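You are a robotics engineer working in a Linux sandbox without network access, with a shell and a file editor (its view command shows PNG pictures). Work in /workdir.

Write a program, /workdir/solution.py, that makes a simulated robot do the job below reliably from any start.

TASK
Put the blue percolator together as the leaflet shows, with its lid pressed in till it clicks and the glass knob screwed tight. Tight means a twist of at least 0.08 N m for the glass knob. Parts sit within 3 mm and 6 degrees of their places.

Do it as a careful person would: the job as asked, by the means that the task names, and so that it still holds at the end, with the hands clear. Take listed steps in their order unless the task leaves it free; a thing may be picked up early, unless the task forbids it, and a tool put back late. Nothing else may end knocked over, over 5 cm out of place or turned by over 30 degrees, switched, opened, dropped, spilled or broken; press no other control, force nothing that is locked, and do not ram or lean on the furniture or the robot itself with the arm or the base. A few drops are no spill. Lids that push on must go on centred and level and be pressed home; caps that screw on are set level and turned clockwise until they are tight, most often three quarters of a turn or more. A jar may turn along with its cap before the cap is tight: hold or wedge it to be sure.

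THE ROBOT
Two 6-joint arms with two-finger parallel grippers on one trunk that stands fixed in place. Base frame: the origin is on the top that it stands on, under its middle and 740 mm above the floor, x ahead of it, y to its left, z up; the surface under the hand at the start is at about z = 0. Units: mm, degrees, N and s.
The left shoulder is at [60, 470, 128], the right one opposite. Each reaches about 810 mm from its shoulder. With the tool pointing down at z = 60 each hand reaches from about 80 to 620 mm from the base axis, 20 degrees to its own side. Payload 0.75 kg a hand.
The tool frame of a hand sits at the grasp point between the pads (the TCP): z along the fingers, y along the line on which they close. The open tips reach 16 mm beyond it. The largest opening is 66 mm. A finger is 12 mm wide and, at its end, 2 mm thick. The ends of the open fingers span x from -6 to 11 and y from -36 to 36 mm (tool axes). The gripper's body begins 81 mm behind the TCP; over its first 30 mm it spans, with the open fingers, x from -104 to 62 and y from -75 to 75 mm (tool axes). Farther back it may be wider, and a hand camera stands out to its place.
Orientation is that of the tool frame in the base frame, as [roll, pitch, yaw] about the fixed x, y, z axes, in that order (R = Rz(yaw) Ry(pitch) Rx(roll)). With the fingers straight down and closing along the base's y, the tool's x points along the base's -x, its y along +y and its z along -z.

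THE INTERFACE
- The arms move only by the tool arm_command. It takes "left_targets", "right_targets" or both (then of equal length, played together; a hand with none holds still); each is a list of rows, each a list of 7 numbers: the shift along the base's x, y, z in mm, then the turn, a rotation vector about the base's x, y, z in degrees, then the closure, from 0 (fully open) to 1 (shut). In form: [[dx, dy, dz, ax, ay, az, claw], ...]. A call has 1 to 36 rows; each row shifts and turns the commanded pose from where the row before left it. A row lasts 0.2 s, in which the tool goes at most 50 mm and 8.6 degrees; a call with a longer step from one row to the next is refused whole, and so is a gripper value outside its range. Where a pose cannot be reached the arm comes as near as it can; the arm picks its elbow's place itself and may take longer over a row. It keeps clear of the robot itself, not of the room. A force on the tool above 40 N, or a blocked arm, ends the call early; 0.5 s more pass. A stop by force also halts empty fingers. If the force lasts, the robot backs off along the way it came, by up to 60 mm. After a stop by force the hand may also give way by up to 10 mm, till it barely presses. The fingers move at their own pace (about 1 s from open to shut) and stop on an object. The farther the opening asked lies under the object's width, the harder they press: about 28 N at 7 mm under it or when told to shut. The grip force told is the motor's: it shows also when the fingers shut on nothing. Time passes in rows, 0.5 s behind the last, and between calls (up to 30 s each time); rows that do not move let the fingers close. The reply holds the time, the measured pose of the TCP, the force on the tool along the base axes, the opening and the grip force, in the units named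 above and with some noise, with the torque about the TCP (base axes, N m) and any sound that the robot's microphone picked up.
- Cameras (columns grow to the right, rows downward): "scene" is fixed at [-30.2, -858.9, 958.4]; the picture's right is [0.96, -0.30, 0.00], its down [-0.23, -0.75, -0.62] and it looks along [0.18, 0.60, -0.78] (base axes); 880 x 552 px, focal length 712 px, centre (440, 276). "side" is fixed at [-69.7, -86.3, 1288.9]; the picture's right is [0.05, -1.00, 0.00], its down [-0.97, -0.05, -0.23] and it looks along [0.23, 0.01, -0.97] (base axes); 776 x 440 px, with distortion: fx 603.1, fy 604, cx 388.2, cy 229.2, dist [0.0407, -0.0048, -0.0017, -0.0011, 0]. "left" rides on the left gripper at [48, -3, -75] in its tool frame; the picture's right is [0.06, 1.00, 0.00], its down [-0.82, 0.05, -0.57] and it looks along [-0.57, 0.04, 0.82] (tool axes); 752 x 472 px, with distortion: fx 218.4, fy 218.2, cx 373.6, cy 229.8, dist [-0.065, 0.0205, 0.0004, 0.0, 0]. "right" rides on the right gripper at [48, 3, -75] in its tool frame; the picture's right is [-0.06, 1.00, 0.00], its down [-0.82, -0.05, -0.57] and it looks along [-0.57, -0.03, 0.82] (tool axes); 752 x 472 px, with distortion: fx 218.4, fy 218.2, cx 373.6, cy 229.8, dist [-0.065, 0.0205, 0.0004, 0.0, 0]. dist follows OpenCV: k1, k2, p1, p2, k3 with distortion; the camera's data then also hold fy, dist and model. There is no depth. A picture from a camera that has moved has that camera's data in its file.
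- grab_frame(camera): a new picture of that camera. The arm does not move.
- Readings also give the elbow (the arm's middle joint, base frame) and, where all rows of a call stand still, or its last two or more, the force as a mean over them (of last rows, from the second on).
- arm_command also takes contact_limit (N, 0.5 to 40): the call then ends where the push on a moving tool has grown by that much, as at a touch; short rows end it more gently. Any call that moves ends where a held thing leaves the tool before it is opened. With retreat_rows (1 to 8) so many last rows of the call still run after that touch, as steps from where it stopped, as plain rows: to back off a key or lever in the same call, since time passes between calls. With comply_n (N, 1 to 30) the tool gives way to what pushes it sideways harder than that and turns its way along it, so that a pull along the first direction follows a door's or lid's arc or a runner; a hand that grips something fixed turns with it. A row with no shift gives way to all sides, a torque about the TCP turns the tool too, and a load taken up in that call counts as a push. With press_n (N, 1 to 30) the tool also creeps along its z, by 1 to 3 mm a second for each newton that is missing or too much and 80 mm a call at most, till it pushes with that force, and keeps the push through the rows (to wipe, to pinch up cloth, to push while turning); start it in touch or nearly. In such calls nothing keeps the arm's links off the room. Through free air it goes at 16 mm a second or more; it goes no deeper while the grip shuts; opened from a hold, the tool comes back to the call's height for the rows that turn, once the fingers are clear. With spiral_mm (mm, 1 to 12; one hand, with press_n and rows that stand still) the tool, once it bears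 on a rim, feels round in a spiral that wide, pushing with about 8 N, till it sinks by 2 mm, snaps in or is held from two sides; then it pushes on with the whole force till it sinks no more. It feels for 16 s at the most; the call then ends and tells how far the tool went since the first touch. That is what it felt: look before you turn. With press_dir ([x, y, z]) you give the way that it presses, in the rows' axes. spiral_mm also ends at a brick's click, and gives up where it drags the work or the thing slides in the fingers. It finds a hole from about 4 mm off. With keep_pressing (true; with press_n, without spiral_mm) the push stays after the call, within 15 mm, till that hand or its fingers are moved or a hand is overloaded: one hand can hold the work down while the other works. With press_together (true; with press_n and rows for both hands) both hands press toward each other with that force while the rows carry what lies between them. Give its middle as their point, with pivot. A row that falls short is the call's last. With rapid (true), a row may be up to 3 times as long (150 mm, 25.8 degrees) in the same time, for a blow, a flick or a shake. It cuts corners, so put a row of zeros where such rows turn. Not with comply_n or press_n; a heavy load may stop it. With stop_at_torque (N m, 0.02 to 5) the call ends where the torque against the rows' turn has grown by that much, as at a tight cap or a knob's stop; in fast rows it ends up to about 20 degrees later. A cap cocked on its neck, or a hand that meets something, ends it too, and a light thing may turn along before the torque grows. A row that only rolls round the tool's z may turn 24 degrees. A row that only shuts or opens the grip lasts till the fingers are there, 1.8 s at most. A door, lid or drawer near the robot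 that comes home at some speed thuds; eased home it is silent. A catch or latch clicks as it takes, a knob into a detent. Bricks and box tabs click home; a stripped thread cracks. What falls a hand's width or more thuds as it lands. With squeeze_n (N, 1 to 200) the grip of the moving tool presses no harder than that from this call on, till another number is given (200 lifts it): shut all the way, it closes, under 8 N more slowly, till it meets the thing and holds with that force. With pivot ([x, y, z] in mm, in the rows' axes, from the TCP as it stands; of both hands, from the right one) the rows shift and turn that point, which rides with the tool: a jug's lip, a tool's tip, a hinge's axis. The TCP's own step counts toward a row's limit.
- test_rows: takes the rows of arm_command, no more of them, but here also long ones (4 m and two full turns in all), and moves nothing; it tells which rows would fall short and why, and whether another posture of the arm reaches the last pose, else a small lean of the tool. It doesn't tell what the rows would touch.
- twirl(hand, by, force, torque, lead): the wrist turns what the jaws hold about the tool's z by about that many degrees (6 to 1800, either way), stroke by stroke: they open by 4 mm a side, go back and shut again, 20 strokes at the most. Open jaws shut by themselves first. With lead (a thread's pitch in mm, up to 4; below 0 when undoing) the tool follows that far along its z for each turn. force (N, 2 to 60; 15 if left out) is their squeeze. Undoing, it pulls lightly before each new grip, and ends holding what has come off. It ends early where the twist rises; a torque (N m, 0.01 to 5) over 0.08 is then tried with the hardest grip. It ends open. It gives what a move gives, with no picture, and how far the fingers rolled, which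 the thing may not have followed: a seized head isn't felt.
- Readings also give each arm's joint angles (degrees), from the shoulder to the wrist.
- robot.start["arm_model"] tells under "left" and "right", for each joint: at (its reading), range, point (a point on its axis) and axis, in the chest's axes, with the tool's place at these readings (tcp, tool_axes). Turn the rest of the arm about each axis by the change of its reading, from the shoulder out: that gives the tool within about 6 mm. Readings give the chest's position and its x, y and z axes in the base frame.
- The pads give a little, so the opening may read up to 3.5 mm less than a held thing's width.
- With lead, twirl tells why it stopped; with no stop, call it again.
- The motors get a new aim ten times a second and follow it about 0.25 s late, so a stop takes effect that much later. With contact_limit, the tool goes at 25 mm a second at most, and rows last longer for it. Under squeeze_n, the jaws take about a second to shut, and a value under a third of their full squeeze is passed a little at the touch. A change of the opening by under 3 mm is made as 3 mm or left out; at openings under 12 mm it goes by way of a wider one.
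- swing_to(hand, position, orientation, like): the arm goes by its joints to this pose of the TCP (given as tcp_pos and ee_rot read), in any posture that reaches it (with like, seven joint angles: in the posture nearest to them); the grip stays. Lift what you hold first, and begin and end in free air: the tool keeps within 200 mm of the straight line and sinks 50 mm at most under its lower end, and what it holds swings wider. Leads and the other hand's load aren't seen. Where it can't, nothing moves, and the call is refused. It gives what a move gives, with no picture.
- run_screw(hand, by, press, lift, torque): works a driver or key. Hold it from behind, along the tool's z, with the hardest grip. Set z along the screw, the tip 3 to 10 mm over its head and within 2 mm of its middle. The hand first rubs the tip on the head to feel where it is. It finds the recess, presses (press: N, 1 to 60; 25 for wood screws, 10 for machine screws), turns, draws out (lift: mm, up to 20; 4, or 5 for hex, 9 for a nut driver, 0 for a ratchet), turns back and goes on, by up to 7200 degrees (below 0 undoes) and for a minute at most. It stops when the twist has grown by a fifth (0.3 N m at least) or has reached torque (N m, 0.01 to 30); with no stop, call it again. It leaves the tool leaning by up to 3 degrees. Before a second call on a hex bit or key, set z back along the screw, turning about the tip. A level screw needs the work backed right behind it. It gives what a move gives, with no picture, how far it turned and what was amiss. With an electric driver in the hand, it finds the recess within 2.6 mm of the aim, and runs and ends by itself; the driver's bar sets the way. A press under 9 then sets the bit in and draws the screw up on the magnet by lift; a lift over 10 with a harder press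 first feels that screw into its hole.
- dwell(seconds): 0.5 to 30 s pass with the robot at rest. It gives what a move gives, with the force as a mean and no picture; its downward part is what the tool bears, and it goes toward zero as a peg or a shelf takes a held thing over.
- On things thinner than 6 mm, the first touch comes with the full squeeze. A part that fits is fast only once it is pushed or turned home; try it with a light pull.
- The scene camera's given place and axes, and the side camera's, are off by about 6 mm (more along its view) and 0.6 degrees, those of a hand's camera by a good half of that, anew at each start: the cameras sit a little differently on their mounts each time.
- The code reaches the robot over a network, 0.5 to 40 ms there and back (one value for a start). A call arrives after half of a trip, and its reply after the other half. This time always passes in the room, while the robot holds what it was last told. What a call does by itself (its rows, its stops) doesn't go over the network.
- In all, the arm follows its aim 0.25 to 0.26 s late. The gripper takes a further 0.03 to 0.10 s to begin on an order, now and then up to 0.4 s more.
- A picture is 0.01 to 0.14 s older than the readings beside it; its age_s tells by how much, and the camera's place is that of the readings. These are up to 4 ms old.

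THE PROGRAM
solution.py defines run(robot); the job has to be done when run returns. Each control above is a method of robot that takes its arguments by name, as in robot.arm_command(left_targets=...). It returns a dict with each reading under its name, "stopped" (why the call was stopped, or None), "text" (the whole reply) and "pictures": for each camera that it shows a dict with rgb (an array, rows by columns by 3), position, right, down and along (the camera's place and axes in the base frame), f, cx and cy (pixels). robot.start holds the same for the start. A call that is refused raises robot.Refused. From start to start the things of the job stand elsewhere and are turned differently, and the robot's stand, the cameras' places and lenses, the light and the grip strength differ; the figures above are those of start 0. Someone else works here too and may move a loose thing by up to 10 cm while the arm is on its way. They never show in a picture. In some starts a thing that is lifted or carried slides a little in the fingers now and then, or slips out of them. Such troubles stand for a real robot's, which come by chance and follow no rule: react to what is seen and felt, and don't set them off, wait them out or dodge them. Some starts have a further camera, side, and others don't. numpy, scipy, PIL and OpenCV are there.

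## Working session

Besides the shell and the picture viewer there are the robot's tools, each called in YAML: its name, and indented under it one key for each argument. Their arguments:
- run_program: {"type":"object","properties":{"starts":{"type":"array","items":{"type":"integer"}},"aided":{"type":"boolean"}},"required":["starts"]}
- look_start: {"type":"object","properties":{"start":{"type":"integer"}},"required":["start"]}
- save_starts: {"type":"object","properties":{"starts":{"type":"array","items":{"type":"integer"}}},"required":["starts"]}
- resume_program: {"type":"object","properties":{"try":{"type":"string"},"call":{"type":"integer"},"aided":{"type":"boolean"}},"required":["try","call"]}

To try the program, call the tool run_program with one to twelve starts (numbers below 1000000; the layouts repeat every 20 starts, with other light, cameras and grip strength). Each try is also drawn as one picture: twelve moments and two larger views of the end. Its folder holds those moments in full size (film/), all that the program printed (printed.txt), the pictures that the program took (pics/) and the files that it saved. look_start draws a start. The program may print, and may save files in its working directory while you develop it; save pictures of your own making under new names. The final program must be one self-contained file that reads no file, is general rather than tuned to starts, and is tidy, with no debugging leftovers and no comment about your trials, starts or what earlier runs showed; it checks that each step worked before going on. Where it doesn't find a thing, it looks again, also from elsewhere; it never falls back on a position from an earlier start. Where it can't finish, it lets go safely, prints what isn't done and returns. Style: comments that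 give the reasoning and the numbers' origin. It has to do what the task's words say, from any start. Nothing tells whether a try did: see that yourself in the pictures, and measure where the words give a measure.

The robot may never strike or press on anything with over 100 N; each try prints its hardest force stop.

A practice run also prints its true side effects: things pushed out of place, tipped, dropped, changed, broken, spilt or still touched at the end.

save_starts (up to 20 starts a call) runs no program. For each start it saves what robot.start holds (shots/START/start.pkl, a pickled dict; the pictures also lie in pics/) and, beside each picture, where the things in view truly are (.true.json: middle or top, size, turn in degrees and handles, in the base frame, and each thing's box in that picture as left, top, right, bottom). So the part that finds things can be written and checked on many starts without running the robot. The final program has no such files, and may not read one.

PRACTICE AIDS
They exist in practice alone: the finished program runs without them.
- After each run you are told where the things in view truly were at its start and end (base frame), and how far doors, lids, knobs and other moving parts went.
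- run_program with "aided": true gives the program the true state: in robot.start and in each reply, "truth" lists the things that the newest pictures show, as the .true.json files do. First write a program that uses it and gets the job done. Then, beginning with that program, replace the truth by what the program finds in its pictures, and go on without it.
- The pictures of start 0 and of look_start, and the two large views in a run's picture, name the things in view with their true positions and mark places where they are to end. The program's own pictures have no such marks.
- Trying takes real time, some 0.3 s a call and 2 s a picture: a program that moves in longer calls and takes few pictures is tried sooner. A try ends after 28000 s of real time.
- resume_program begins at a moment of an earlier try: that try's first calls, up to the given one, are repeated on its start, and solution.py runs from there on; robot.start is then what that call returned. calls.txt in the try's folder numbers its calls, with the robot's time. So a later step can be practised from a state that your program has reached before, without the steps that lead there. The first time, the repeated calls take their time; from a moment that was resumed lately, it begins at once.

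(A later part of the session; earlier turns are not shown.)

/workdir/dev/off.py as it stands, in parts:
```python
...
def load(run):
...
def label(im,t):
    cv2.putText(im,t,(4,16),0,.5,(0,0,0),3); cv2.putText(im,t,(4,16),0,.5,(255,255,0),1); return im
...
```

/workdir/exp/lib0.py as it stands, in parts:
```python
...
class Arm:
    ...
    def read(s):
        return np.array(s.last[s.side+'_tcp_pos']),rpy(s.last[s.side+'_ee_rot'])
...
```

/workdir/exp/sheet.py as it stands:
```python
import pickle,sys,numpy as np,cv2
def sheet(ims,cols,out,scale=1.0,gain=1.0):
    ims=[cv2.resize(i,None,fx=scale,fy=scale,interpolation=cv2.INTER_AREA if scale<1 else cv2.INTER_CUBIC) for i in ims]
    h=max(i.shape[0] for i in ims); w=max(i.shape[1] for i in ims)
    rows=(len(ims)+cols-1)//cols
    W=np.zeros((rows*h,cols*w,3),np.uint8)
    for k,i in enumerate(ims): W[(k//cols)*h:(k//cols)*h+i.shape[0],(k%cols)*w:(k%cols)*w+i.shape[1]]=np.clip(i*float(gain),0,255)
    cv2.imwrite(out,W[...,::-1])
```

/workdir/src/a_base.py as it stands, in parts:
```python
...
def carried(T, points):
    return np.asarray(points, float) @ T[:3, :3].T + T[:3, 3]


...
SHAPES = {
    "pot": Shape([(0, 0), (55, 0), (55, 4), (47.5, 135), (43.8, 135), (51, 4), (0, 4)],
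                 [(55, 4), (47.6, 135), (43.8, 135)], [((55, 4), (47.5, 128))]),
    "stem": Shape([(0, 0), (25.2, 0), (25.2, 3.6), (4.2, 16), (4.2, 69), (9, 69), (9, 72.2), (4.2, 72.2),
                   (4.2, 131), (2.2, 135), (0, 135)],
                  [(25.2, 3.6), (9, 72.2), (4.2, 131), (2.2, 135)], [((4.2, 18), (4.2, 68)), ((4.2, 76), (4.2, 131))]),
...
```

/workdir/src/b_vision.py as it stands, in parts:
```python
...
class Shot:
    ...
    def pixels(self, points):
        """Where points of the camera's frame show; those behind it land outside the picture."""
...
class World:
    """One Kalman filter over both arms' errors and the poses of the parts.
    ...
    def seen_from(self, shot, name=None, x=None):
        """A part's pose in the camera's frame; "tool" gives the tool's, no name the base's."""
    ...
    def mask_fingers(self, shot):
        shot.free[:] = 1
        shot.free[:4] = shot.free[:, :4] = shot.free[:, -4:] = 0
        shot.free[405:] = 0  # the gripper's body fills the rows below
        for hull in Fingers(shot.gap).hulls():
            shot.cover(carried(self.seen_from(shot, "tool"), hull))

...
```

```bash
cd /workdir && cat src/c_arm.py src/d_plan.py src/e_find.py
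```

```text
# ---------------------------------------------------------------- moving an arm

OPEN = 66.0


class Arm:
    """Moves one tool to true poses, making up for the arm's errors and for its joints' friction.

    The rows move the `aim`; the tool trails it by `lead`, give or take 3 mm of friction.
    """

    def __init__(self, robot, side, world):
        self.robot, self.side, self.world = robot, side, world
        self.mounts = [inverse(read_pose(robot.start, side)) @ camera_pose(robot.start["pictures"][side])]
        self.take(robot.start)
        self.aim, self.lead, self.claw = self.read, np.zeros(6), 1 - self.gap / OPEN

    def take(self, reply):
        self.reply, self.read, self.gap = reply, read_pose(reply, self.side), reply[self.side + "_finger_gap"]

    @property
    def tool(self):
        """The tool's true pose, as far as it is known."""
        return self.world.true_tool(self.side, self.read)

    def call(self, control, **arguments):
        """Runs a control that moves the arm in its own way, so that the aim has to be guessed anew."""
        self.take(getattr(self.robot, control)(**arguments))
        self.aim = nudged(self.read, self.lead)
        return self.reply

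    def rows(self, steps, **options):
        rows = [[*map(float, step), float(self.claw)] for step in steps]
        return self.call("arm_command", **{self.side + "_targets": rows}, **options)

    def send(self, aims):
        """Takes the aim through these poses. False if the arm was stopped."""
        steps, aim = [], self.aim
        for last, this in zip([aim] + aims, aims):
            step = gap_between(last, this)
            count = int(max(norm(step[:3]) / 45, norm(step[3:]) / 8.4)) + 1
            steps += [step / count] * count
        for first in range(0, len(steps), 36):
            if self.rows(steps[first:first + 36])["stopped"]:
                return False
        self.aim = aims[-1]
        return True

    def grip(self, gap):
        """Sets the fingers; 0 shuts them on a part with the full 28 N."""
        self.claw = 1 - min(gap, OPEN) / OPEN
        self.send([self.aim] * 3)

    def follow(self, tools):
        """A free move through these true poses; it ends within about 3 mm of the last."""
        done = self.send([nudged(self.world.reading_for(self.side, T), self.lead) for T in tools])
        self.lead += 0.4 * (gap_between(self.read, self.aim) - self.lead)
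        return done

    def rise(self, height):
        """Straight up from where the aim is, which keeps the fingers from swerving."""
        step = gap_between(self.read, self.world.reading_for(self.side, shifted(self.tool, z=height)))
        count = int(height / 15) + 1
        return self.send([nudged(self.aim, step * (k + 1) / count) for k in range(count)])

    def miss(self, goal, point):
        """From where this point of the tool is to where it should be."""
        return carried(goal, point) - carried(self.tool, point)

    def push_aim(self, shift, twist, point):
        """Shifts the aim, and turns it about this point of the tool."""
        lever = self.aim[:3, :3] @ point
        return self.send([nudged(self.aim, np.r_[shift + lever - turn(twist) @ lever, twist])])

    def sideways(self, miss, within):
        """The correction of a level miss. Outward and across, different joints stick, so each is
        left alone once it is near enough, and else gets at least 0.5 mm, to get through the backlash."""
        out = way(joints_for(self.side, self.read)[0])
        parts = [(axis, miss @ axis) for axis in (out, np.cross(UP, out))]
        return sum((axis * np.sign(m) * max(0.8 * abs(m), 0.5) for axis, m in parts if abs(m) > within),
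                   np.zeros(3))

    def settle(self, goal, point, within, height=1.5):
        """Corrects until this point of the tool is near its place in the goal, sideways and in height."""
        for _ in range(30):
            miss, twist = self.miss(goal, point), gap_between(self.tool, goal)[3:]
            shift = self.sideways(miss, within) + UP * 0.8 * miss[2] * (abs(miss[2]) > height)
            twist *= 0.8 * (abs(twist) > [0.7, 0.7, 3])
            if not shift.any() and not twist.any():
                return True
            if not self.push_aim(shift, twist, point):
                break
        return False

    def lower(self, goal, point, step, within):
        """Sinks to the goal in steps; returns how far above it the tool was held up.

        It counts as held up when the aim sinks 7 mm and the tool doesn't. That is more than the
        backlash, and at 1.7 N a millimetre it presses with 12 N at the most.
        """
        idle = 0.0
        while idle < 7 and (left := -self.miss(goal, point)[2]) > 0.7:
            sink = min(step, max(0.8 * left, 1.0))
            if not self.push_aim(self.sideways(self.miss(goal, point), within) - UP * sink, np.zeros(3), point):
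                break
            idle = max(0.0, idle + sink - 1.5 * (left + self.miss(goal, point)[2]))
        return -self.miss(goal, point)[2]

    def shoot(self):
        """A picture of the hand's camera, taken at rest."""
        self.send([self.aim])
        picture = self.robot.grab_frame(camera=self.side)["pictures"][self.side]
        # Where the readings put the camera on the tool is noisy by 0.1 mm; the mean is not.
        self.mounts.append(inverse(self.read) @ camera_pose(picture))
        mean = np.mean(self.mounts, axis=0)
        return Shot(picture, self.side, pose(mean[:3, 3], nearest_rotation(mean[:3, :3])), self.gap)


# ---------------------------------------------------------------- finding a way

TIP = np.array([4.5, 0.0, 16.5])  # the middle between the fingertips' ends, tool frame
PARK = {side: pose([300, place[1], 330], downward(0)) for side, place in SHOULDER.items()}


def hand_points(gap):
    """Points on the hand, tool frame: the fingers, the box that the task gives, the wrist."""
    fingers = [(x, side * (gap / 2 + y), z) for side in (1, -1) for x, y, z in
               [(0, 2, 16), (10, 2, 16), (-6, 3, 0), (12, 9, 0), (-13, 5, -20), (16, 18, -20),
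                (-22, 7, -45), (22, 28, -40), (-27, 25, -65), (28, 30, -65)]]
    body = [(x, y, z) for x in np.linspace(-104, 62, 8) for y in np.linspace(-75, 75, 7)
            for z in (-81, -125) if z == -81 or x in (-104, 62) or abs(y) == 75]
    wrist = [(*(45 * way(a)[:2]), z) for a in range(0, 360, 45) for z in (-160, -200, -235)]
    return np.array(fingers + body + wrist + [(60, -20, -62), (60, 20, -62)], float)


def part_points(name, T):
    """Points on a part that stands at T."""
    corners = [(r, z) for r, z in SHAPES[name].profile if r > 0.6 * SHAPES[name].radius]
    return carried(T, [(*(r * way(a)[:2]), z) for r, z in corners for a in range(0, 360, 30)])


class Room:
    """What is in the way: upright cylinders, rods, and the leaflet on its stand."""

    def __init__(self, world, but=()):
        # The camera mast and the arms' bases, measured in pictures.
        self.posts = [(0, 0, 50, 45), (0, 0, 35, 100)]
        for x, y, _ in SHOULDER.values():
            self.posts += [(x, y, 105, 20), (x, y, 60, 165), (x - 130, y, 75, 70)]
        self.rods = [(np.array([0, 0, 90.0]), np.array([-160, 0, 560.0]), 22)]
        self.leaflet = world.leaflet
        for name in world.anchor:
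            if name in but or world.holder[name]:
                continue
            T, shape = world.where(name), SHAPES[name]
            if name == "stem":
                self.rods.append((T[:3, 3], carried(T, UP * shape.height), 12))
            top = carried(T, UP * (16 if name == "stem" else shape.height))[2]
            self.posts.append((T[0, 3], T[1, 3], shape.radius, top))
            if name == "pot":  # handle and spout stand out to 98 mm; all round, while their side is unknown
                for heading in world.handles:
                    self.posts += [(*(T[:2, 3] + r * way(heading)[:2]), 14, top) for r in (66, 87)]

    def clearance(self, points):
        """The distance of each point from the nearest thing."""
        x, y, z = np.moveaxis(points, -1, 0)
        room = []
        for px, py, radius, top in self.posts:
            out, over = np.hypot(x - px, y - py) - radius, z - top
            room.append(np.where((out > 0) & (over > 0), np.hypot(out, over), np.maximum(out, over)))
        for a, b, radius in self.rods:
            along = np.clip((points - a) @ (b - a) / norm(b - a) ** 2, 0, 1)
            room.append(norm(points - a - along[..., None] * (b - a), axis=-1) - radius)
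        if self.leaflet is not None:
            u, v, w = np.moveaxis(carried(inverse(self.leaflet), points), -1, 0)
            room.append(np.max([abs(u) - 210, 0.454 * w - 0.891 * (v + 96), w - 265,
                                0.21 * w + 0.978 * (v - 96)], axis=0))
        return np.min(room, axis=0)

    def around(self, tools, points):
        """The least clearance of these points of the tool, at each of its poses."""
        return self.clearance(np.array([carried(T, points) for T in tools])).min(1)


def polar(side, tool):
    """A tool pose as bearing and distance from the shoulder, height, heading off the bearing, and the rest."""
    out = tool[:3, 3] - SHOULDER[side]
    bearing, heading = heading_of(out), heading_of(tool[:3, 1]) - 90
    return np.r_[bearing, norm(out[:2]), tool[2, 3], (heading - bearing + 180) % 360 - 180,
                 turn_of(turn([0, 0, -heading]) @ tool[:3, :3] @ downward(0))]


def from_polar(side, p):
    return pose([*(SHOULDER[side] + p[1] * way(p[0]))[:2], p[2]],
                turn([0, 0, p[0] + p[3]]) @ turn(p[4:]) @ downward(0))


def within_reach(side, p):
    """The pose p, drawn in or pushed out until the arm reaches it."""
    for change in range(0, 200, 8):
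        tool = from_polar(side, p + np.eye(7)[1] * (-change if p[1] > 300 else change))
        if in_reach(side, tool):
            break
    return tool


def route(side, start, goal, room, points):
    """The best of some ways up, round the shoulder and down: short, and 35 mm clear if it can be."""
    a, b = polar(side, start), polar(side, goal)
    far = max(norm(goal[:3, 3] - start[:3, 3]) / 30, abs(b[0] + b[3] - a[0] - a[3]) / 8, 1)
    low, ways = max(a[2], b[2]), []
    for height in [low] + [z for z in (130, 180, 230, 290, 340) if z > low + 20]:
        for bulge in (0, -70, 70, -140):
            steps = [a + np.eye(7)[2] * rise for rise in np.arange(30, height - a[2] + 15, 30)]
            for t in np.linspace(0, 1, int(far) + 2)[1:]:
                p = a + t * (b - a)
                steps.append(np.r_[p[0], p[1] + bulge * np.sin(np.pi * t), height, p[3:]])
            steps += [b + np.eye(7)[2] * rise for rise in np.arange(30, height - b[2] - 15, 30)[::-1]]
            tools = [within_reach(side, p) for p in steps] + [goal]
            clear = room.around(tools, points)
            length = norm(np.diff([T[:3, 3] for T in [start] + tools], axis=0), axis=1).sum()
            ways.append((length + (np.maximum(0, 35 - clear) ** 2).sum(), clear.min(), tools))
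            if clear.min() > 35:
                break
        if clear.min() > 35:
            break
    _, least, tools = min(ways, key=lambda w: w[0])
    if least < min(0, room.around([start, goal], points).min()) - 3:
        raise Failed("no clear way for the %s hand" % side)
    return tools


# ---------------------------------------------------------------- finding the things

# Seen from above, each part is a disc that is less yellow than the wooden top: its radius and height.
DISCS = {"pot": (44, 135), "stem": (21, 6), "basket": (27, 44), "plate": (27, 8), "lid": (44, 11),
         "knob": (12, 15)}
BLUE = ("pot", "lid")


def blueness(shot):
    """log(blue / red) at each pixel, which shading leaves as it is; 0 is the picture's usual value."""
    rgb = cv2.GaussianBlur(shot.rgb.astype(np.float32), (0, 0), 1.0) + 6
    blue = np.log(rgb[..., 2] / rgb[..., 0])
    return blue - np.median(blue[shot.free > 0])


def read_off(shot, image, points):
    """The image at these points (camera frame, rows by columns), nan where they don't show."""
    pixels = shot.pixels(points)
    return np.where(sample(shot.free, pixels, cv2.INTER_NEAREST) > 0, sample(image, pixels), np.nan)


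def blobs(world, shot, blue, name, count):
    """The likeliest places of a part, going by the colour of its disc against the ring round it."""
    radius, height = DISCS[name]
    T, cell = world.seen_from(shot), radius / 6
    eye = inverse(T)[:3, 3]
    if eye[2] < height + 30:
        return []
    # Out to 60 degrees from straight down; beyond that the discs are too flat to tell.
    span = np.arange(-1.7, 1.7, cell / (eye[2] - height)) * (eye[2] - height)
    grid = np.stack(np.broadcast_arrays(eye[0] + span, eye[1] + span[:, None], height), -1)
    values = read_off(shot, blue, carried(T, grid))
    seen = np.isfinite(values).astype(np.float32)
    values = np.nan_to_num(values).astype(np.float32)

    def mean(size):
        share = cv2.blur(seen, (size, size))
        return np.where(share > 0.6, cv2.blur(values, (size, size)) / np.maximum(share, 0.1), np.nan)
    patch = mean(3)
    ring = np.sort([np.roll(patch, np.round(10 * way(a)[:2]).astype(int), (0, 1))
                    for a in range(0, 360, 30)], axis=0)
    # The fifth bluest of 12 patches: the part's own body may cover a few, a larger thing covers more.
    rank = np.maximum(np.isfinite(ring).sum(0) * 2 // 3 - 1, 0)
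    score = np.nan_to_num(mean(9) - np.take_along_axis(ring, rank[None], 0)[0])
    peaks = (score == cv2.dilate(score, np.ones((11, 11)))) & (score > (0.3 if name in BLUE else 0.035))
    places, score = grid[peaks] * [1, 1, 0], score[peaks]
    free = Room(world, but=SHAPES).clearance(places + 3 * UP) > 0
    if name not in BLUE:
        score = np.minimum(score, 0.7 - score)
    return places[free][np.argsort(-score[free])[:count]]


def sightings(world, shot, names):
    """Parts found standing on the table in a shot, as (share, name, place, shot, pose in the camera's frame)."""
    blue, T, found = blueness(shot), world.seen_from(shot), []
    axes = np.kron(np.eye(2), T[:3, :3])
    spread = axes @ np.diag([4.0, 4.0, 6.0, 2.5, 2.5, 0.01]) ** 2 @ axes.T
    for name in names:
        for place in blobs(world, shot, blue, name, 4):
            fit = Match(shot, SHAPES[name], T @ pose(place), np.zeros(6), spread,
                        lambda points, pixels: shot.is_free(pixels))
            if fit.count:
                found.append((fit, name, (inverse(T) @ fit.pose)[:3, 3] * [1, 1, 0]))
    return found
```

```bash
cd /workdir && cat exp/e7.py exp/e8.py dev/hooks.py
```

```text
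GRIP={'stem':(122,8),'basket':(29,15),'plate':(10,20),'lid':(22,33.6),'knob':(10.5,33)}
SEAT={'stem':4,'basket':76,'plate':116,'lid':129,'knob':150}
import copy
def look(a,W,spy,tag,only=None):
    s=a.shoot()
    if tag=='near': spy.grab_frame(camera='side')
    ms=[]; before=(W.x.copy(),W.P.copy(),dict(W.anchor),dict(W.holder))
    if not any(h==a.side for h in W.holder.values()) and tag=='hover':
        m=W.match(s,'tool'); ok=m.share>.6
        if ok: W.accept(m)
        ms.append(('fing',m,ok))
    W.mask_fingers(s)
    for n in sorted((n for n in W.anchor if W.holder[n] in (None,a.side)),key=lambda n:norm(W.seen_from(s,n)[:3,3])):
        if norm(W.seen_from(s,n)[:3,3])>400 or (only and n not in only): continue
        m=W.match(s,n); ok=m.count>25 and m.share>(.3 if n=='knob' else .4)
        if ok: W.accept(m)
        ms.append((n,m,ok))
    print(spy.n,tag,' '.join('%s %.2f/%d/s%.0f'%(n,m.share,m.count,m.surprise) for n,m,ok in ms if m.count))
    dev_draw(s,ms,tag,spy.n); spy.shots.append((spy.n,tag,a.side,s.mount,s.gap,before,copy.deepcopy(spy.truth)))
def travel(a,W,goal,held=None):
    pts=hand_points(a.gap)
    if held: pts=np.vstack([pts,part_points(held,W.where(held))])
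    a.follow(route(a.side,a.tool,goal,Room(W),pts))
def tr(spy,n): t=spy.truth[n]; return '%s c%s tilt %s yaw %s z%s'%(n,t['centre'],t['tilt'],t['yaw'],t['foot_top_z'])
def pick(a,W,spy,n):
    z,width=GRIP[n]; h=heading_of(W.where(n)[:3,3]-SHOULDER[a.side]); R=downward(h)
    tip=TIP-[4.5*(n=='knob'),0,0]
    g=lambda up:pose(W.where(n)[:3,3]+[0,0,z+up]-R@tip,R)
    top=SHAPES[n].height-z
    a.grip(min(66,width+26) if n!='basket' else 25)
    travel(a,W,g(top+70)); look(a,W,spy,'hover')
    a.follow([g(top+15)]); look(a,W,spy,'near')
    if norm(np.array(spy.truth[n]['centre'][:2])-W.where(n)[:2,3])>20:
        print('MOVED',tr(spy,n)); W.put(n,pose([*spy.truth[n]['centre'][:2],0]),[10,10,.05,.02,.02,.01]); a.rise(60); return pick(a,W,spy,n)
    a.settle(g(top+8),TIP,1.0); print('held up',a.lower(g(0),TIP,6,1.0),a.miss(g(0),TIP)); look(a,W,spy,'at')
    a.grip(0); print('gap',a.gap,a.reply[a.side+'_grasp_force'])
    W.put(n,inverse(a.tool)@W.where(n),[1,1,1,1.5,1.5,1.5],holder=a.side); print('in hand',W.where(n)[:3,3])
    a.rise(40); look(a,W,spy,'lifted'); print('in hand',W.where(n)[:3,3],W.where(n)[:3,2],'gap',a.gap,tr(spy,n))
def place_pose(a,W,n,target,h):
    # tool pose that puts the held part upright at target, camera heading h
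    P=W.where(n); R=downward(h); ax=R@P[:3,2]; v=np.cross(ax,UP)
    R=turn(v/max(norm(v),1e-9)*np.degrees(np.arcsin(norm(v))))@R
    return pose(target-R@P[:3,3],R)
def insert(a,W,spy,n,off=(0,0)):
    h=heading_of(W.where('pot')[:3,3]-SHOULDER[a.side])
    def mouth():
        if n in('basket','plate'): return carried(W.where('stem'),UP*135)
        if n=='knob': return carried(W.where('lid'),UP*28)
        return carried(W.where('pot'),UP*135)
    g=lambda up,out=0:place_pose(a,W,n,mouth()+UP*up+way(h)*(out+off[0])+way(h+90)*off[1],h)
    peek={'stem':0,'basket':42,'plate':42,'lid':45,'knob':32}[n]
    travel(a,W,g(14,peek),n); look(a,W,spy,'peek'); print('in hand',W.where(n)[:3,3],W.where(n)[:3,2],'gap',a.gap,tr(spy,n))
    a.follow([g(10)]); look(a,W,spy,'over'); pt=W.where(n)[:3,3]
    k=spy.n; print('settle',a.settle(g(5),pt,.35,2),spy.n-k,a.miss(g(5),pt))
    depth=SEAT[n]-mouth()[2]
    if n=='stem':
        a.lower(g(depth+20),pt,15,1.5); look(a,W,spy,'deep'); a.settle(g(depth+12),pt,.6,2)
    else:
        for up in (2,0,-2,-4,-6):
            if up>=depth:
                k=spy.n; r=a.lower(g(up),pt,2,.35); print('  enter',up,'held up %.1f'%r,a.miss(g(up),pt),spy.n-k,a.reply[a.side+'_ft_force'])
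    r=a.lower(g(depth-3),pt,5,.8); print('held up',r,'part z',(a.tool@W.where(n))[:3,3],a.reply[a.side+'_ft_force']); look(a,W,spy,'down'); print(tr(spy,n))
    if n=='knob': return screw(a,W,spy)
    T=a.tool@W.where(n); a.grip(GRIP[n][1]+12); W.put(n,pose([*W.where('pot')[:2,3],T[2,3]]),[1,1,1.5,.7,.7,.1],on='pot')
    a.rise(45); look(a,W,spy,'after'); print(tr(spy,n),tr(spy,'pot'),W.where(n)[:3,3],W.where(n)[:3,2],W.where('pot')[:3,3])
def run(robot):
    spy=Spy(robot); W=World(); dev_world(W,spy)
    a=Arm(spy,'right',W); a.grip(66)
    try:
        for n in ('stem','basket','plate','lid','knob'):
            pick(a,W,spy,n); insert(a,W,spy,n)
    finally: pickle.dump((spy.calls,spy.shots),open('calls.pkl','wb'))

def screw(a,W,spy):
    def rep(t):
        print(t,spy.n,'tq',a.reply[a.side+'_wrist_torque'][2],'Fz',a.reply[a.side+'_ft_force'][2],'j6',a.reply[a.side+'_joint angles'][6],'z',a.read[2,3],'gap',a.gap); a.shoot(); print('    ',tr(spy,'knob'),'lid',spy.truth['lid']['yaw'],'pot',spy.truth['pot']['yaw'])
    rep('set')
    for k in range(12):
        a.call('twirl',hand=a.side,by=60,force=20,torque=0.12,lead=2); rep('twirl')
        if a.reply['stopped'] or 'stopped' in a.reply['text']: break
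    look(a,W,spy,'end')
GRIP={'stem':(122,8),'basket':(29,15),'plate':(10,20),'lid':(22,33.6),'knob':(10.5,33)}
SEAT={'stem':4,'basket':76,'plate':116,'lid':129,'knob':150}
import copy
def look(a,W,spy,tag,only=None):
    s=a.shoot()
    if tag=='near': spy.grab_frame(camera='side')
    ms=[]; before=(W.x.copy(),W.P.copy(),dict(W.anchor),dict(W.holder))
    if not any(h==a.side for h in W.holder.values()) and tag=='hover':
        m=W.match(s,'tool'); ok=m.share>.6
        if ok: W.accept(m)
        ms.append(('fing',m,ok))
    W.mask_fingers(s)
    for n in sorted((n for n in W.anchor if W.holder[n] in (None,a.side)),key=lambda n:norm(W.seen_from(s,n)[:3,3])):
        if norm(W.seen_from(s,n)[:3,3])>400 or (only and n not in only): continue
        m=W.match(s,n); ok=m.count>25 and m.share>(.3 if n=='knob' else .4)
        if ok: W.accept(m)
        ms.append((n,m,ok))
    print(spy.n,tag,' '.join('%s %.2f/%d/s%.0f'%(n,m.share,m.count,m.surprise) for n,m,ok in ms if m.count))
    dev_draw(s,ms,tag,spy.n); spy.shots.append((spy.n,tag,a.side,s.mount,s.gap,before,copy.deepcopy(spy.truth)))
def travel(a,W,goal,held=None):
    pts=hand_points(a.gap)
    if held: pts=np.vstack([pts,part_points(held,W.where(held))])
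    a.follow(route(a.side,a.tool,goal,Room(W),pts))
def tr(spy,n): t=spy.truth[n]; return '%s c%s tilt %s yaw %s z%s'%(n,t['centre'],t['tilt'],t['yaw'],t['foot_top_z'])
def pick(a,W,spy,n):
    z,width=GRIP[n]; h=heading_of(W.where(n)[:3,3]-SHOULDER[a.side]); R=downward(h)
    tip=TIP-[1*(n=='knob'),0,0]
    g=lambda up:pose(W.where(n)[:3,3]+[0,0,z+up]-R@tip,R)
    top=SHAPES[n].height-z
    a.grip(min(66,width+26) if n!='basket' else 25)
    travel(a,W,g(top+70)); look(a,W,spy,'hover')
    a.follow([g(top+15)]); look(a,W,spy,'near')
    if norm(np.array(spy.truth[n]['centre'][:2])-W.where(n)[:2,3])>20:
        print('MOVED',tr(spy,n)); W.put(n,pose([*spy.truth[n]['centre'][:2],0]),[10,10,.05,.02,.02,.01]); a.rise(60); return pick(a,W,spy,n)
    a.settle(g(top+8),TIP,1.0); print('held up',a.lower(g(0),TIP,6,1.0),a.miss(g(0),TIP)); look(a,W,spy,'at')
    a.grip(0); print('gap',a.gap,a.reply[a.side+'_grasp_force'])
    W.put(n,inverse(a.tool)@W.where(n),[1,1,1,1.5,1.5,1.5],holder=a.side); print('in hand',W.where(n)[:3,3])
    a.rise(40); look(a,W,spy,'lifted'); print('in hand',W.where(n)[:3,3],W.where(n)[:3,2],'gap',a.gap,tr(spy,n))
def place_pose(a,W,n,target,h):
    # tool pose that puts the held part upright at target, camera heading h
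    P=W.where(n); R=downward(h); ax=R@P[:3,2]; v=np.cross(ax,UP)
    R=turn(v/max(norm(v),1e-9)*np.degrees(np.arcsin(norm(v))))@R
    return pose(target-R@P[:3,3],R)
def insert(a,W,spy,n,off=(0,0)):
    h=heading_of(W.where('pot')[:3,3]-SHOULDER[a.side])
    def mouth():
        if n in('basket','plate'): return carried(W.where('stem'),UP*135)
        if n=='knob': return carried(W.where('lid'),UP*28)
        return carried(W.where('pot'),UP*135)
    g=lambda up,out=0:place_pose(a,W,n,mouth()+UP*up+way(h)*(out+off[0])+way(h+90)*off[1],h)
    peek={'stem':0,'basket':42,'plate':42,'lid':45,'knob':32}[n]
    travel(a,W,g(14,peek),n); look(a,W,spy,'peek'); print('in hand',W.where(n)[:3,3],W.where(n)[:3,2],'gap',a.gap,tr(spy,n))
    a.follow([g(10)]); look(a,W,spy,'over'); pt=W.where(n)[:3,3]
    k=spy.n; print('settle',a.settle(g(5),pt,.35,2),spy.n-k,a.miss(g(5),pt))
    depth=SEAT[n]-mouth()[2]
    if n=='stem':
        a.lower(g(depth+20),pt,15,1.5); look(a,W,spy,'deep'); a.settle(g(depth+12),pt,.6,2)
    else:
        for up in (2,0,-2,-4,-6):
            if up>=depth:
                k=spy.n; r=a.lower(g(up),pt,2,.35); print('  enter',up,'held up %.1f'%r,a.miss(g(up),pt),spy.n-k,a.reply[a.side+'_ft_force'])
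    r=a.lower(g(depth-3),pt,5,.8); print('held up',r,'part z',(a.tool@W.where(n))[:3,3],a.reply[a.side+'_ft_force']); look(a,W,spy,'down'); print(tr(spy,n))
    if n=='knob': return screw(a,W,spy)
    T=a.tool@W.where(n); a.grip(GRIP[n][1]+12); W.put(n,pose([*W.where('pot')[:2,3],T[2,3]]),[1,1,1.5,.7,.7,.1],on='pot')
    a.rise(45); look(a,W,spy,'after'); print(tr(spy,n),tr(spy,'pot'),W.where(n)[:3,3],W.where(n)[:3,2],W.where('pot')[:3,3])

def run(robot):
    spy=Spy(robot); W=World()
    sh=[x for x in pickle.load(open('/workdir/runs/013_start13/calls.pkl','rb'))[1] if x[0]==232][0]
    W.x,W.P,W.anchor,W.holder=sh[5]; spy.truth={**sh[6],**spy.truth}; W.handles=[173,-7]
    a=Arm(spy,'right',W); n='knob'
    def rep(t):
        r=a.reply; a.shoot(); k=spy.truth
        print('%-7s'%t,spy.n,'tq',r[a.side+'_wrist_torque'][2],'F',r[a.side+'_ft_force'],'j6',r[a.side+'_joint angles'][6],'z',a.read[2,3],'gap',r[a.side+'_finger_gap'],'| knob',k['knob']['centre'],k['knob']['yaw'],k['knob']['tilt'],k['knob']['foot_top_z'],'lid',k['lid']['yaw'],k['lid']['foot_top_z'],'pot',k['pot']['yaw'],k['pot']['centre'][:2])
    pick(a,W,spy,n)
    b=heading_of(W.where('pot')[:3,3]-SHOULDER[a.side]); h=b+100
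    g=lambda up,out=0:place_pose(a,W,n,carried(W.where('lid'),UP*28)+UP*up+way(h)*out,h)
    travel(a,W,g(14,32),n); look(a,W,spy,'peek'); a.follow([g(10)]); look(a,W,spy,'over'); pt=W.where(n)[:3,3]
    a.settle(g(4),pt,.35,2); print(a.lower(g(-4),pt,1.5,.5),(a.tool@W.where(n))[:3,3]); rep('set')
    for stroke in range(4):
        for k in range(8):
            piv=[float(v) for v in a.read[:3,:3]@pt]
            a.rows([[0,0,-.06,0,0,-8]]*3+[[0]*6]*0,pivot=piv); rep('turn')
        look(a,W,spy,'turned'); z=(a.tool@W.where(n))[2,3]
        a.grip(46); W.put(n,pose([*W.where('lid')[:2,3],z]),[.5,.5,1.5,.3,.3,.1],on='lid'); rep('open')
        G=lambda:pose(W.where('knob')[:3,3]+[0,0,12]-downward(h)@(TIP-[1,0,0]),downward(h))
        a.follow([nudged(G(),np.array([0,0,4,0,0,-d])) for d in range(184,-1,-8)]); look(a,W,spy,'back')
        a.settle(shifted(G(),z=4),TIP,.6,2); a.lower(G(),TIP,2,.6); a.grip(0)
        W.put(n,inverse(a.tool)@W.where(n),[1,1,1,.5,.5,.5],holder=a.side); pt=W.where(n)[:3,3]; rep('regrip')

# ======== development hooks (not part of the final program)
import pickle, time, os
np.set_printoptions(precision=2,suppress=True,linewidth=200)
NAMES={'percolator pot':'pot','pump stem':'stem','percolator basket':'basket','spreader plate':'plate','percolator lid':'lid','glass knob':'knob','leaflet':'leaflet'}
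class Spy:
    def __init__(s,robot):
        s.r=robot; s.start=robot.start; s.Refused=robot.Refused; s.n=0; s.truth={}; s.calls=[]; s.shots=[]; s.note(robot.start)
        if not {'left','right'}<=set(robot.start.get('pictures',{})) or 'left_tcp_pos' not in robot.start:
            s.start=dict(robot.dwell(seconds=.5)); s.start['pictures']={}; s.n=3
            for c in ('left','right'): r=robot.grab_frame(camera=c); s.note(r); s.start['pictures'].update(r['pictures'])
    def note(s,r):
        for t in r.get('truth') or []:
            if t['name'] in NAMES: s.truth[NAMES[t['name']]]=t
    def __getattr__(s,name):
        f=getattr(s.r,name)
        def g(**kw):
            r=f(**kw); s.n+=1; s.note(r)
            s.calls.append((s.n,name,kw,{k:v for k,v in r.items() if k!='pictures'}))
            if name!='grab_frame':
                extra=[l for l in r['text'].split('\n') if not l.startswith(('t:','left_','right_','chest','left joints allow','right joints allow','stops so far'))]
                if r.get('stopped') or extra: print('   [%d %s]'%(s.n,name),r.get('stopped'),' | '.join(extra)[:300])
            return r
        return g
def dev_world(world,spy,sd=10):
    for n in SHAPES:
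        if n in spy.truth: world.put(n,pose([*spy.truth[n]['centre'][:2],0]),[sd,sd,.05,.02,.02,.01])
    if 'leaflet' in spy.truth:
        t=spy.truth['leaflet']; world.leaflet=pose([*t['centre'][:2],0],turn([0,0,t['yaw']]))
    world.handles=[spy.truth['pot']['yaw'],spy.truth['pot']['yaw']+180]
def dev_draw(shot,ms,tag,n):
    im=((shot.rgb/255)**.75*255).astype(np.uint8); z=2
    out=cv2.resize(im[:430,126:626],None,fx=z,fy=z,interpolation=cv2.INTER_CUBIC)
    for name,m,ok in ms:
        if m.count:
            for q in m.project(m.shift)[0]: cv2.circle(out,tuple(np.round(((q-[126,0]+.5)*z-.5)*16).astype(int)),14,(255,0,0) if ok else (255,255,0),-1,cv2.LINE_AA,4)
    out=out[::-1,::-1].copy()
    t='%d %s '%(n,tag)+' '.join('%s %.2f'%(a,m.share) for a,m,ok in ms if m.count)
    cv2.putText(out,t,(4,24),0,.8,(0,0,0),4); cv2.putText(out,t,(4,24),0,.8,(255,255,0),2)
    os.makedirs('dbg',exist_ok=True); cv2.imwrite('dbg/%04d.jpg'%n,out[...,::-1],[1,88])
```

```bash
cd /workdir && cat dev/off.py dev/t6.py dev/t5.py dev/sh.py exp/e4.py; ls runs; ls runs/007_start0; ls shots/0 shots/0/pics; cat shots/0/pics/*scene*.true.json | head -150
```

```text
# offline helpers
import sys,glob,pickle,time,os
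os.environ.setdefault('OMP_NUM_THREADS','1'); os.environ.setdefault('OPENBLAS_NUM_THREADS','1')
sys.path.insert(0,'/workdir/exp')
exec(compile(''.join(open(f).read() for f in sorted(glob.glob('/workdir/src/*.py'))),'all_src','exec'))
from sheet import sheet
np.set_printoptions(precision=2,suppress=True,linewidth=200)
NAMES={'percolator pot':'pot','pump stem':'stem','percolator basket':'basket','spreader plate':'plate','percolator lid':'lid','glass knob':'knob','leaflet':'leaflet'}
def load(run):
    L=pickle.load(open(f'/workdir/runs/{run}/log.pkl','rb')); M={}
    for sd in ('left','right'):
        A=[inverse(read_pose(l['state'],sd))@camera_pose(l['pictures'][sd]) for l in L if sd in l['pictures']]
        if A: A=np.mean(A,0); M[sd]=pose(A[:3,3],nearest_rotation(A[:3,:3]))
    S=[]
    for l in L:
        c=list(l['pictures'])[0]
        s=Shot(l['pictures'][c],c,M[c],l['state'][c+'_finger_gap']) if c in M else Shot(l['pictures'][c]); s.tag=l['tag']; S.append(s)
    T={NAMES[t['name']]:t for l in L for t in l.get('truth',[])}
    return S,T
def draw(shot,ms,crop=None,zoom=3,gam=.7,mask=False):
    im=((shot.rgb/255)**gam*255).astype(np.uint8)
    if mask: im[shot.free==0]=im[shot.free==0]//2+np.array([0,60,0],np.uint8)
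    P=[m.project(m.shift)[0] for m in ms]
    if crop is None and sum(map(len,P)):
        A=np.vstack(P); c=(A.min(0)+A.max(0))/2; h=max(np.ptp(A,axis=0).max()/2+8,24); crop=(c[0]-h,c[1]-h,2*h,2*h); zoom=200/h
    if crop is None: crop=(176,0,400,400); zoom=1
    x0,y0,w,h=crop
    out=cv2.warpAffine(im,np.array([[zoom,0,-x0*zoom],[0,zoom,-y0*zoom]],float),(int(round(w*zoom)),int(round(h*zoom))),flags=cv2.INTER_CUBIC)
    for p in P:
        for q in p: cv2.circle(out,tuple(np.round((q-[x0,y0])*zoom*16).astype(int)),16,(255,0,0),-1,cv2.LINE_AA,4)
    return out
def label(im,t):
    cv2.putText(im,t,(4,16),0,.5,(0,0,0),3); cv2.putText(im,t,(4,16),0,.5,(255,255,0),1); return im
import json
def picture(run,n,cam):
    f=f'/workdir/runs/{run}/pics/%03d_{cam}'%n; p=json.load(open(f+'.json')); p['rgb']=cv2.imread(f+'.png')[...,::-1]; return p
def load2(run,want=lambda n,tag:True):
    out=[]; calls,shots=pickle.load(open(f'/workdir/runs/{run}/calls.pkl','rb'))[:2]
    files=sorted(k for k in (int(os.path.basename(f).split('_')[0]) for f in glob.glob(f'/workdir/runs/{run}/pics/*.png')) if k)
    grabs=[c[0] for c in calls if c[1]=='grab_frame']; file=dict(zip(grabs[::-1],files[::-1]))
    for n,tag,side,mount,gap,before,truth in shots:
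        if not want(n,tag): continue
        k=max(c[0] for c in calls if c[1]=='grab_frame' and c[0]<=n and c[2]['camera']==side)
        s=Shot(picture(run,file[k],side),side,mount,gap); W=World(); W.x,W.P,W.anchor,W.holder=before[:4]; W.mask_fingers(s)
        s.n,s.tag,s.W,s.truth,s.run=n,tag,W,truth,run; out.append(s)
    return out
exec(open('/workdir/dev/off.py').read())
rows=[]
for k in map(int,sys.argv[1:]):
    S,T=load('007_start%d'%k); W=World(); t0=time.time()
    for i,s in enumerate(S[:8]):
        m=W.match(s,'tool')
        if m.share>.6 and i%4==0: W.accept(m)
        W.mask_fingers(s); blue=blueness(s)
        F=sightings(W,s,SHAPES)
        for fit,n,p in F:
            d={o:norm(p[:2]-T[o]['centre'][:2]) for o in SHAPES if o in T}; o=min(d,key=d.get)
            Tc=fit.pose; r,z=DISCS[n]
            pts=np.array([[(*(q*r*way(a)[:2]),z) for a in range(0,360,30)] for q in(.55,.8)]); b=np.nanmedian(read_off(s,blue,carried(Tc,pts)))
            rows.append((k,i,n,o if d[o]<45 else '-',fit.share,fit.count,fit.count/len(fit.shape.outline(inverse(Tc)[:3,3])[0]),fit.surprise,b,norm(Tc[:3,3]),d[o],p))
    print(k,'%.1fs'%(time.time()-t0),{n:' '.join('%.2f'%r[4] for r in rows if r[0]==k and r[2]==n==r[3]) for n in SHAPES})
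pickle.dump(rows,open('tmp/rows%s.pkl'%sys.argv[1],'wb'))
exec(open('/workdir/dev/off.py').read())
S,T=load('003_start8'); W=World()
for n in SHAPES: W.put(n,pose([*T[n]['centre'][:2],0]),[10,10,.05,.02,.02,.01])
W.x,W.P,W.anchor=pickle.load(open('tmp/w8.pkl','rb')); W.P*=4
for s in S: W.mask_fingers(s); s.W=W
R={s.n:s for s in load2('013_start13')}; print([(n,s.tag) for n,s in R.items()])
ns=sorted(R); L=[R[n] for n in ns]
def basket(p):
    R,Ri,Rb,tr,tz,br,zi=p
    return Shape([(br,0),(Rb,0),(R,45),(Ri,45),(Ri-(R-Rb),2),(tr,2),(tr,tz),(br,tz),(br,0)],[(Rb,0),(R,45-zi),(Ri,45),(tr,tz),(br,tz)],[((Rb,0),(R,45))])
def plate(p):
    R,z,hr,br,zh=p
    return Shape([(br,0),(27,0),(27,z-2),(R,z-2),(R,z),(hr,z),(hr,zh),(br,zh),(br,0)],[(R,z),(hr,zh),(br,zh),(hr,z)])
def stem(p):
    fr,fz,r,cr,cz,tz,tr=p
    return Shape([(0,0),(fr,0),(fr,fz),(r,16),(r,cz-3),(cr,cz-3),(cr,cz),(r,cz),(r,tz),(tr,135),(0,135)],[(fr,fz),(cr,cz),(tr,135)],[((r,18),(r,cz-4)),((r,cz+4),(r,tz))])
def lid(p):
    R,z,sr,br,sz=p
    return Shape([(0,0),(43.3,0),(43.3,6),(R,6),(R,z),(sr,20),(sr,sz),(br,sz),(br,18)],[(R,z),(sr,sz),(br,sz)])
def pot(p):
    R,Ri,b,bz=p
    return Shape([(0,0),(b,0),(b,bz),(R-.1,135),(Ri,135),(51,4),(0,4)],[(b,bz),(R,135),(Ri,135)],[((b,bz),(R-.3,128))])
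jobs={'basket':(basket,[30,27.4,30,7.5,40,4.6,0],[.2,.2,.4,.2,.5,.2,.5],[S[i] for i in(2,3,4,5)]+L[9:14]+[L[16],L[21]]),
'plate':(plate,[30.8,7.6,10,4.7,18],[.2,.4,.2,.2,.4],[S[i] for i in(7,8,9,10)]+L[17:23]+[L[24]]),
'stem':(stem,[25,3,4,8.8,74.6,131,2.2],[.3,.7,.15,.3,1,1,.3],[S[i] for i in(11,12,13,14)]+L[0:7]+[L[8],L[13]]),
'lid':(lid,[48.5,7.8,16.8,11.75,28],[.2,.5,.2,.2,.4],[S[i] for i in(16,17,18,19)]+L[25:31]+[L[32]]),
'pot':(pot,[47.5,43.8,55,3],[.2,.2,.3,1],[S[i] for i in(26,27,28,29,30)]+[L[i] for i in (4,6,8,13,16,21,24)])}
out=[]
for n in sys.argv[1:]:
    mk,p,D,V=jobs[n]; p=np.array(p,float)
    def f(p):
        SHAPES[n]=mk(p); return -np.mean([s.W.match(s,n).share for s in V])
    best=f(p); print(n,best)
    for rep in range(2):
        for i,d in enumerate(D):
            for sg in (1,-1):
                while True:
                    q=p.copy(); q[i]+=sg*d; v=f(q)
                    if v<best-2e-3: p,best=q,v
                    else: break
        print(p,best)
    f(p); out+=[label(draw(s,[m:=s.W.match(s,n)])[::-1,::-1].copy(),'%.2f s%.0f'%(m.share,m.surprise)) for s in V[-9:]]
    sheet(out,5,'tmp/%s.png'%sys.argv[1],scale=.75)
import sys,glob,cv2
sys.path.insert(0,'/workdir/exp'); from sheet import sheet
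run=sorted(glob.glob('/workdir/runs/'+sys.argv[1]+'*'))[-1]; F=sorted(glob.glob(run+'/dbg/*.jpg'))
sel=sys.argv[2:]
if sel and '-' in sel[0]: a,b=map(int,sel[0].split('-')); F=[f for f in F if a<=int(f[-8:-4])<=b]
elif sel: F=[f for f in F if str(int(f[-8:-4])) in sel]
cols=1 if len(F)==1 else 2 if len(F)<=4 else 3 if len(F)<=9 else 4
sheet([cv2.imread(f)[...,::-1] for f in F],cols,'/workdir/tmp/a.png',scale=min(1,1.5/cols)); print(len(F))
def run(robot):
    L,R=Arm(robot,'left'),Arm(robot,'right')
    for a in (L,R): a.move([*a.p[:2],a.p[2]+40]) if a.p[2]<300 else None
    for a in (L,R): a.move([300,SH[a.side][1],330],down(0))
    for a,poses in ((L,[((330,330,320),0,15),((260,300,330),0,-10),((150,200,330),-30,-20),((260,120,320),-60,0)]),(R,[((280,-560,330),0,-10),((280,-380,330),0,15),((180,-260,330),30,-20),((270,-140,320),60,0)])):
        for p,yaw,tilt in poses:
            e=a.move(p,down(yaw,tilt),step=45,hold=1); a.snap('survey')
            if abs(e[0]).max()>8: print(p,e,a.last['text'])
        a.move([300,SH[a.side][1],330],down(0),step=45)
    a.snap('scene','scene')
    dump()
002_start9
003_start8
004_start16
004_start2
004_start7
004_start8
005_start9
007_start0
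007_start1
007_start2
007_start3
007_start4
007_start5
007_start6
007_start7
007_start8
007_start9
008_start8
009_start8
010_start8
011_start13
012_start13
013_start13
014_start13
calls.txt
film
film.png
log.pkl
pics
printed.txt
solution.py
shots/0:
pics
start.pkl

shots/0/pics:
000_left.json
000_left.png
000_left.true.json
000_right.json
000_right.png
000_right.true.json
000_scene.json
000_scene.png
000_scene.true.json
000_side.json
000_side.png
000_side.true.json
{"time_s": 0.0, "things": [{"name": "percolator pot", "centre": [270.0, -100.0, 68.0], "size": [197.0, 110.0, 135.0], "yaw": 17.0, "tilt": 0, "foot_top_z": [0.0, 135.0], "box": [419, 181, 513, 276]}, {"name": "pump stem", "centre": [85.0, -50.0, 68.0], "size": [50.0, 50.0, 135.0], "yaw": 91.0, "tilt": 0, "foot_top_z": [0.0, 135.0], "box": [342, 203, 369, 263]}, {"name": "percolator basket", "centre": [4.0, 141.0, 23.0], "size": [60.0, 60.0, 45.0], "yaw": -179.0, "tilt": 0, "foot_top_z": [0.0, 45.0], "box": [276, 167, 307, 199]}, {"name": "spreader plate", "centre": [118.0, 247.0, 9.0], "size": [62.0, 62.0, 18.0], "yaw": -97.0, "tilt": 0, "foot_top_z": [0.0, 18.0], "box": [322, 135, 353, 156]}, {"name": "percolator lid", "centre": [179.0, -320.0, 14.0], "size": [97.0, 97.0, 28.0], "yaw": 18.0, "tilt": 0, "foot_top_z": [0.0, 28.0], "box": [425, 343, 487, 398]}, {"name": "glass knob", "centre": [232.0, -505.0, 15.0], "size": [34.0, 34.0, 30.0], "yaw": 30.0, "tilt": 0, "foot_top_z": [0.0, 30.0], "box": [522, 453, 546, 479]}, {"name": "leaflet", "centre": [453.0, -439.0, 133.0], "size": [420.0, 193.0, 265.0], "yaw": -71.0, "tilt": 0, "foot_top_z": [0.0, 265.0], "box": [514, 202, 880, 537]}]}
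```

View /workdir/start0/pics/000_scene.png

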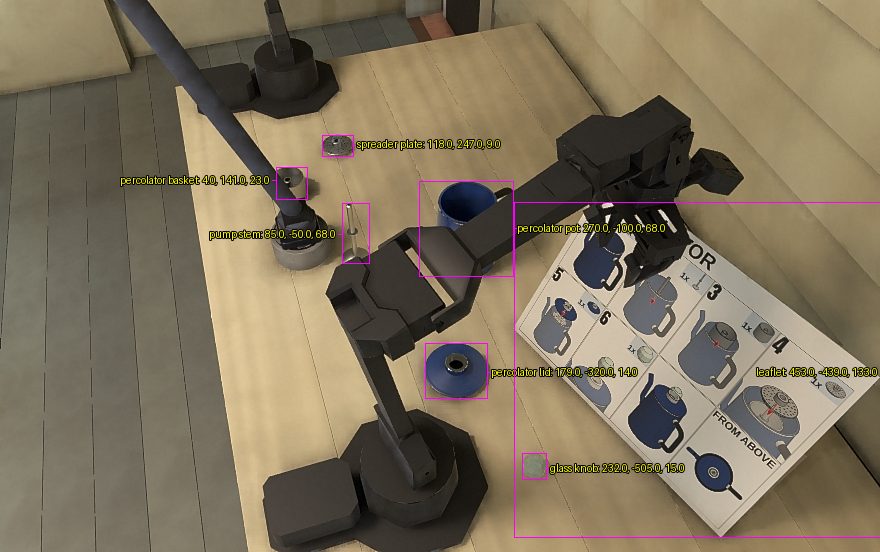

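View /workdir/start0/pics/000_side.png

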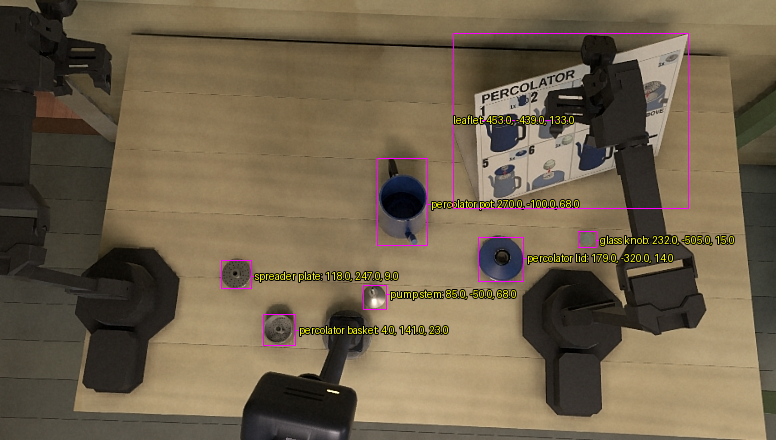

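```bash
cd /workdir && cat > dev/t7.py <<'E'
exec(open('/workdir/dev/off.py').read())
k=int(sys.argv[1]); S,T=load('007_start%d'%k); W=World(); out=[]
for i,s in enumerate(S[:8]):
    W.mask_fingers(s); im=((s.rgb/255)**.8*255).astype(np.uint8).copy()
    for n in SHAPES:
        if n in T:
            p=s.pixels(carried(W.seen_from(s),[[*T[n]['centre'][:2],0]]))[0]
            cv2.putText(im,n[:2],tuple(int(v) for v in p+[12,12]),0,.45,(255,0,0),1)
    out.append(label(im[:420],str(i)))
sheet(out,2,'tmp/a.png',scale=1)
E
python3 dev/t7.py 0; python3 - <<'E'
import json,glob
for k in range(20):
    T={}
    for f in glob.glob(f'/workdir/shots/{k}/pics/*.true.json'):
        for t in json.load(open(f))['things']: T[t['name'].split()[-1]]=(int(t['centre'][0]),int(t['centre'][1]))
    print(k,T)
E
```

```text
0 {'pot': (270, -100), 'stem': (85, -50), 'basket': (4, 141), 'plate': (118, 247), 'lid': (179, -320), 'knob': (232, -505), 'leaflet': (453, -439)}
1 {'pot': (218, 18), 'stem': (310, 141), 'basket': (-4, 146), 'plate': (431, 187), 'lid': (47, -140), 'knob': (191, -487), 'leaflet': (398, -383)}
2 {'pot': (243, 73), 'stem': (323, 421), 'basket': (135, 313), 'plate': (335, 255), 'lid': (218, -280), 'knob': (321, -417), 'leaflet': (490, -453)}
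3 {'pot': (257, 195), 'stem': (147, -22), 'basket': (33, 180), 'plate': (-84, 251), 'lid': (217, -137), 'knob': (86, -115), 'leaflet': (469, -252)}
4 {'pot': (205, -159), 'stem': (375, -122), 'basket': (285, 358), 'plate': (491, 231), 'lid': (332, -397), 'knob': (200, -427), 'leaflet': (596, -386)}
5 {'pot': (217, -224), 'stem': (210, -53), 'basket': (117, 188), 'plate': (470, 175), 'lid': (357, -664), 'knob': (325, -439), 'leaflet': (614, -342)}
6 {'pot': (281, -113), 'stem': (144, 78), 'basket': (325, 86), 'plate': (88, 252), 'lid': (284, -434), 'knob': (261, -276), 'leaflet': (505, -477)}
7 {'pot': (237, -69), 'stem': (285, 125), 'basket': (274, 253), 'plate': (294, 385), 'lid': (280, -218), 'knob': (414, -372), 'leaflet': (684, -300)}
8 {'pot': (223, -169), 'stem': (337, 134), 'basket': (242, 144), 'plate': (372, 302), 'lid': (361, -354), 'knob': (234, -498), 'leaflet': (608, -425)}
9 {'pot': (317, -129), 'stem': (212, 162), 'basket': (39, 110), 'plate': (336, 328), 'lid': (126, -183), 'knob': (333, -544), 'leaflet': (562, -371)}
10 {'pot': (257, -58), 'stem': (61, -92), 'basket': (170, 154), 'plate': (281, 164), 'lid': (39, -307), 'knob': (200, -516), 'leaflet': (413, -463)}
11 {'pot': (174, -129), 'stem': (188, 73), 'basket': (74, 205), 'plate': (215, 330), 'lid': (226, -317), 'knob': (106, -318), 'leaflet': (458, -364)}
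12 {'pot': (152, -122), 'stem': (172, 37), 'basket': (196, 120), 'plate': (100, 246), 'lid': (82, -295), 'knob': (336, -350), 'leaflet': (471, -459)}
13 {'pot': (57, -263), 'stem': (239, -82), 'basket': (145, -62), 'plate': (178, 45), 'lid': (328, -304), 'knob': (302, -593), 'leaflet': (509, -462)}
14 {'pot': (152, -171), 'stem': (373, -63), 'basket': (324, 51), 'plate': (374, 192), 'lid': (262, -418), 'knob': (210, -569), 'leaflet': (563, -414)}
15 {'pot': (227, -233), 'stem': (301, -35), 'basket': (319, 390), 'plate': (266, 64), 'lid': (311, -442), 'knob': (177, -407), 'leaflet': (532, -471)}
16 {'pot': (293, -146), 'stem': (265, 138), 'basket': (198, 20), 'plate': (340, 236), 'lid': (308, -310), 'knob': (216, -429), 'leaflet': (574, -455)}
17 {'pot': (241, -15), 'stem': (418, 225), 'basket': (289, 308), 'plate': (312, 197), 'lid': (270, -218), 'knob': (267, -498), 'leaflet': (604, -270)}
18 {'pot': (262, -173), 'stem': (46, -147), 'basket': (319, 152), 'plate': (288, 11), 'lid': (221, -568), 'knob': (149, -349), 'leaflet': (540, -425)}
19 {'pot': (250, -69), 'stem': (76, 284), 'basket': (138, 118), 'plate': (244, 175), 'lid': (368, -348), 'knob': (78, -337), 'leaflet': (583, -351)}
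```

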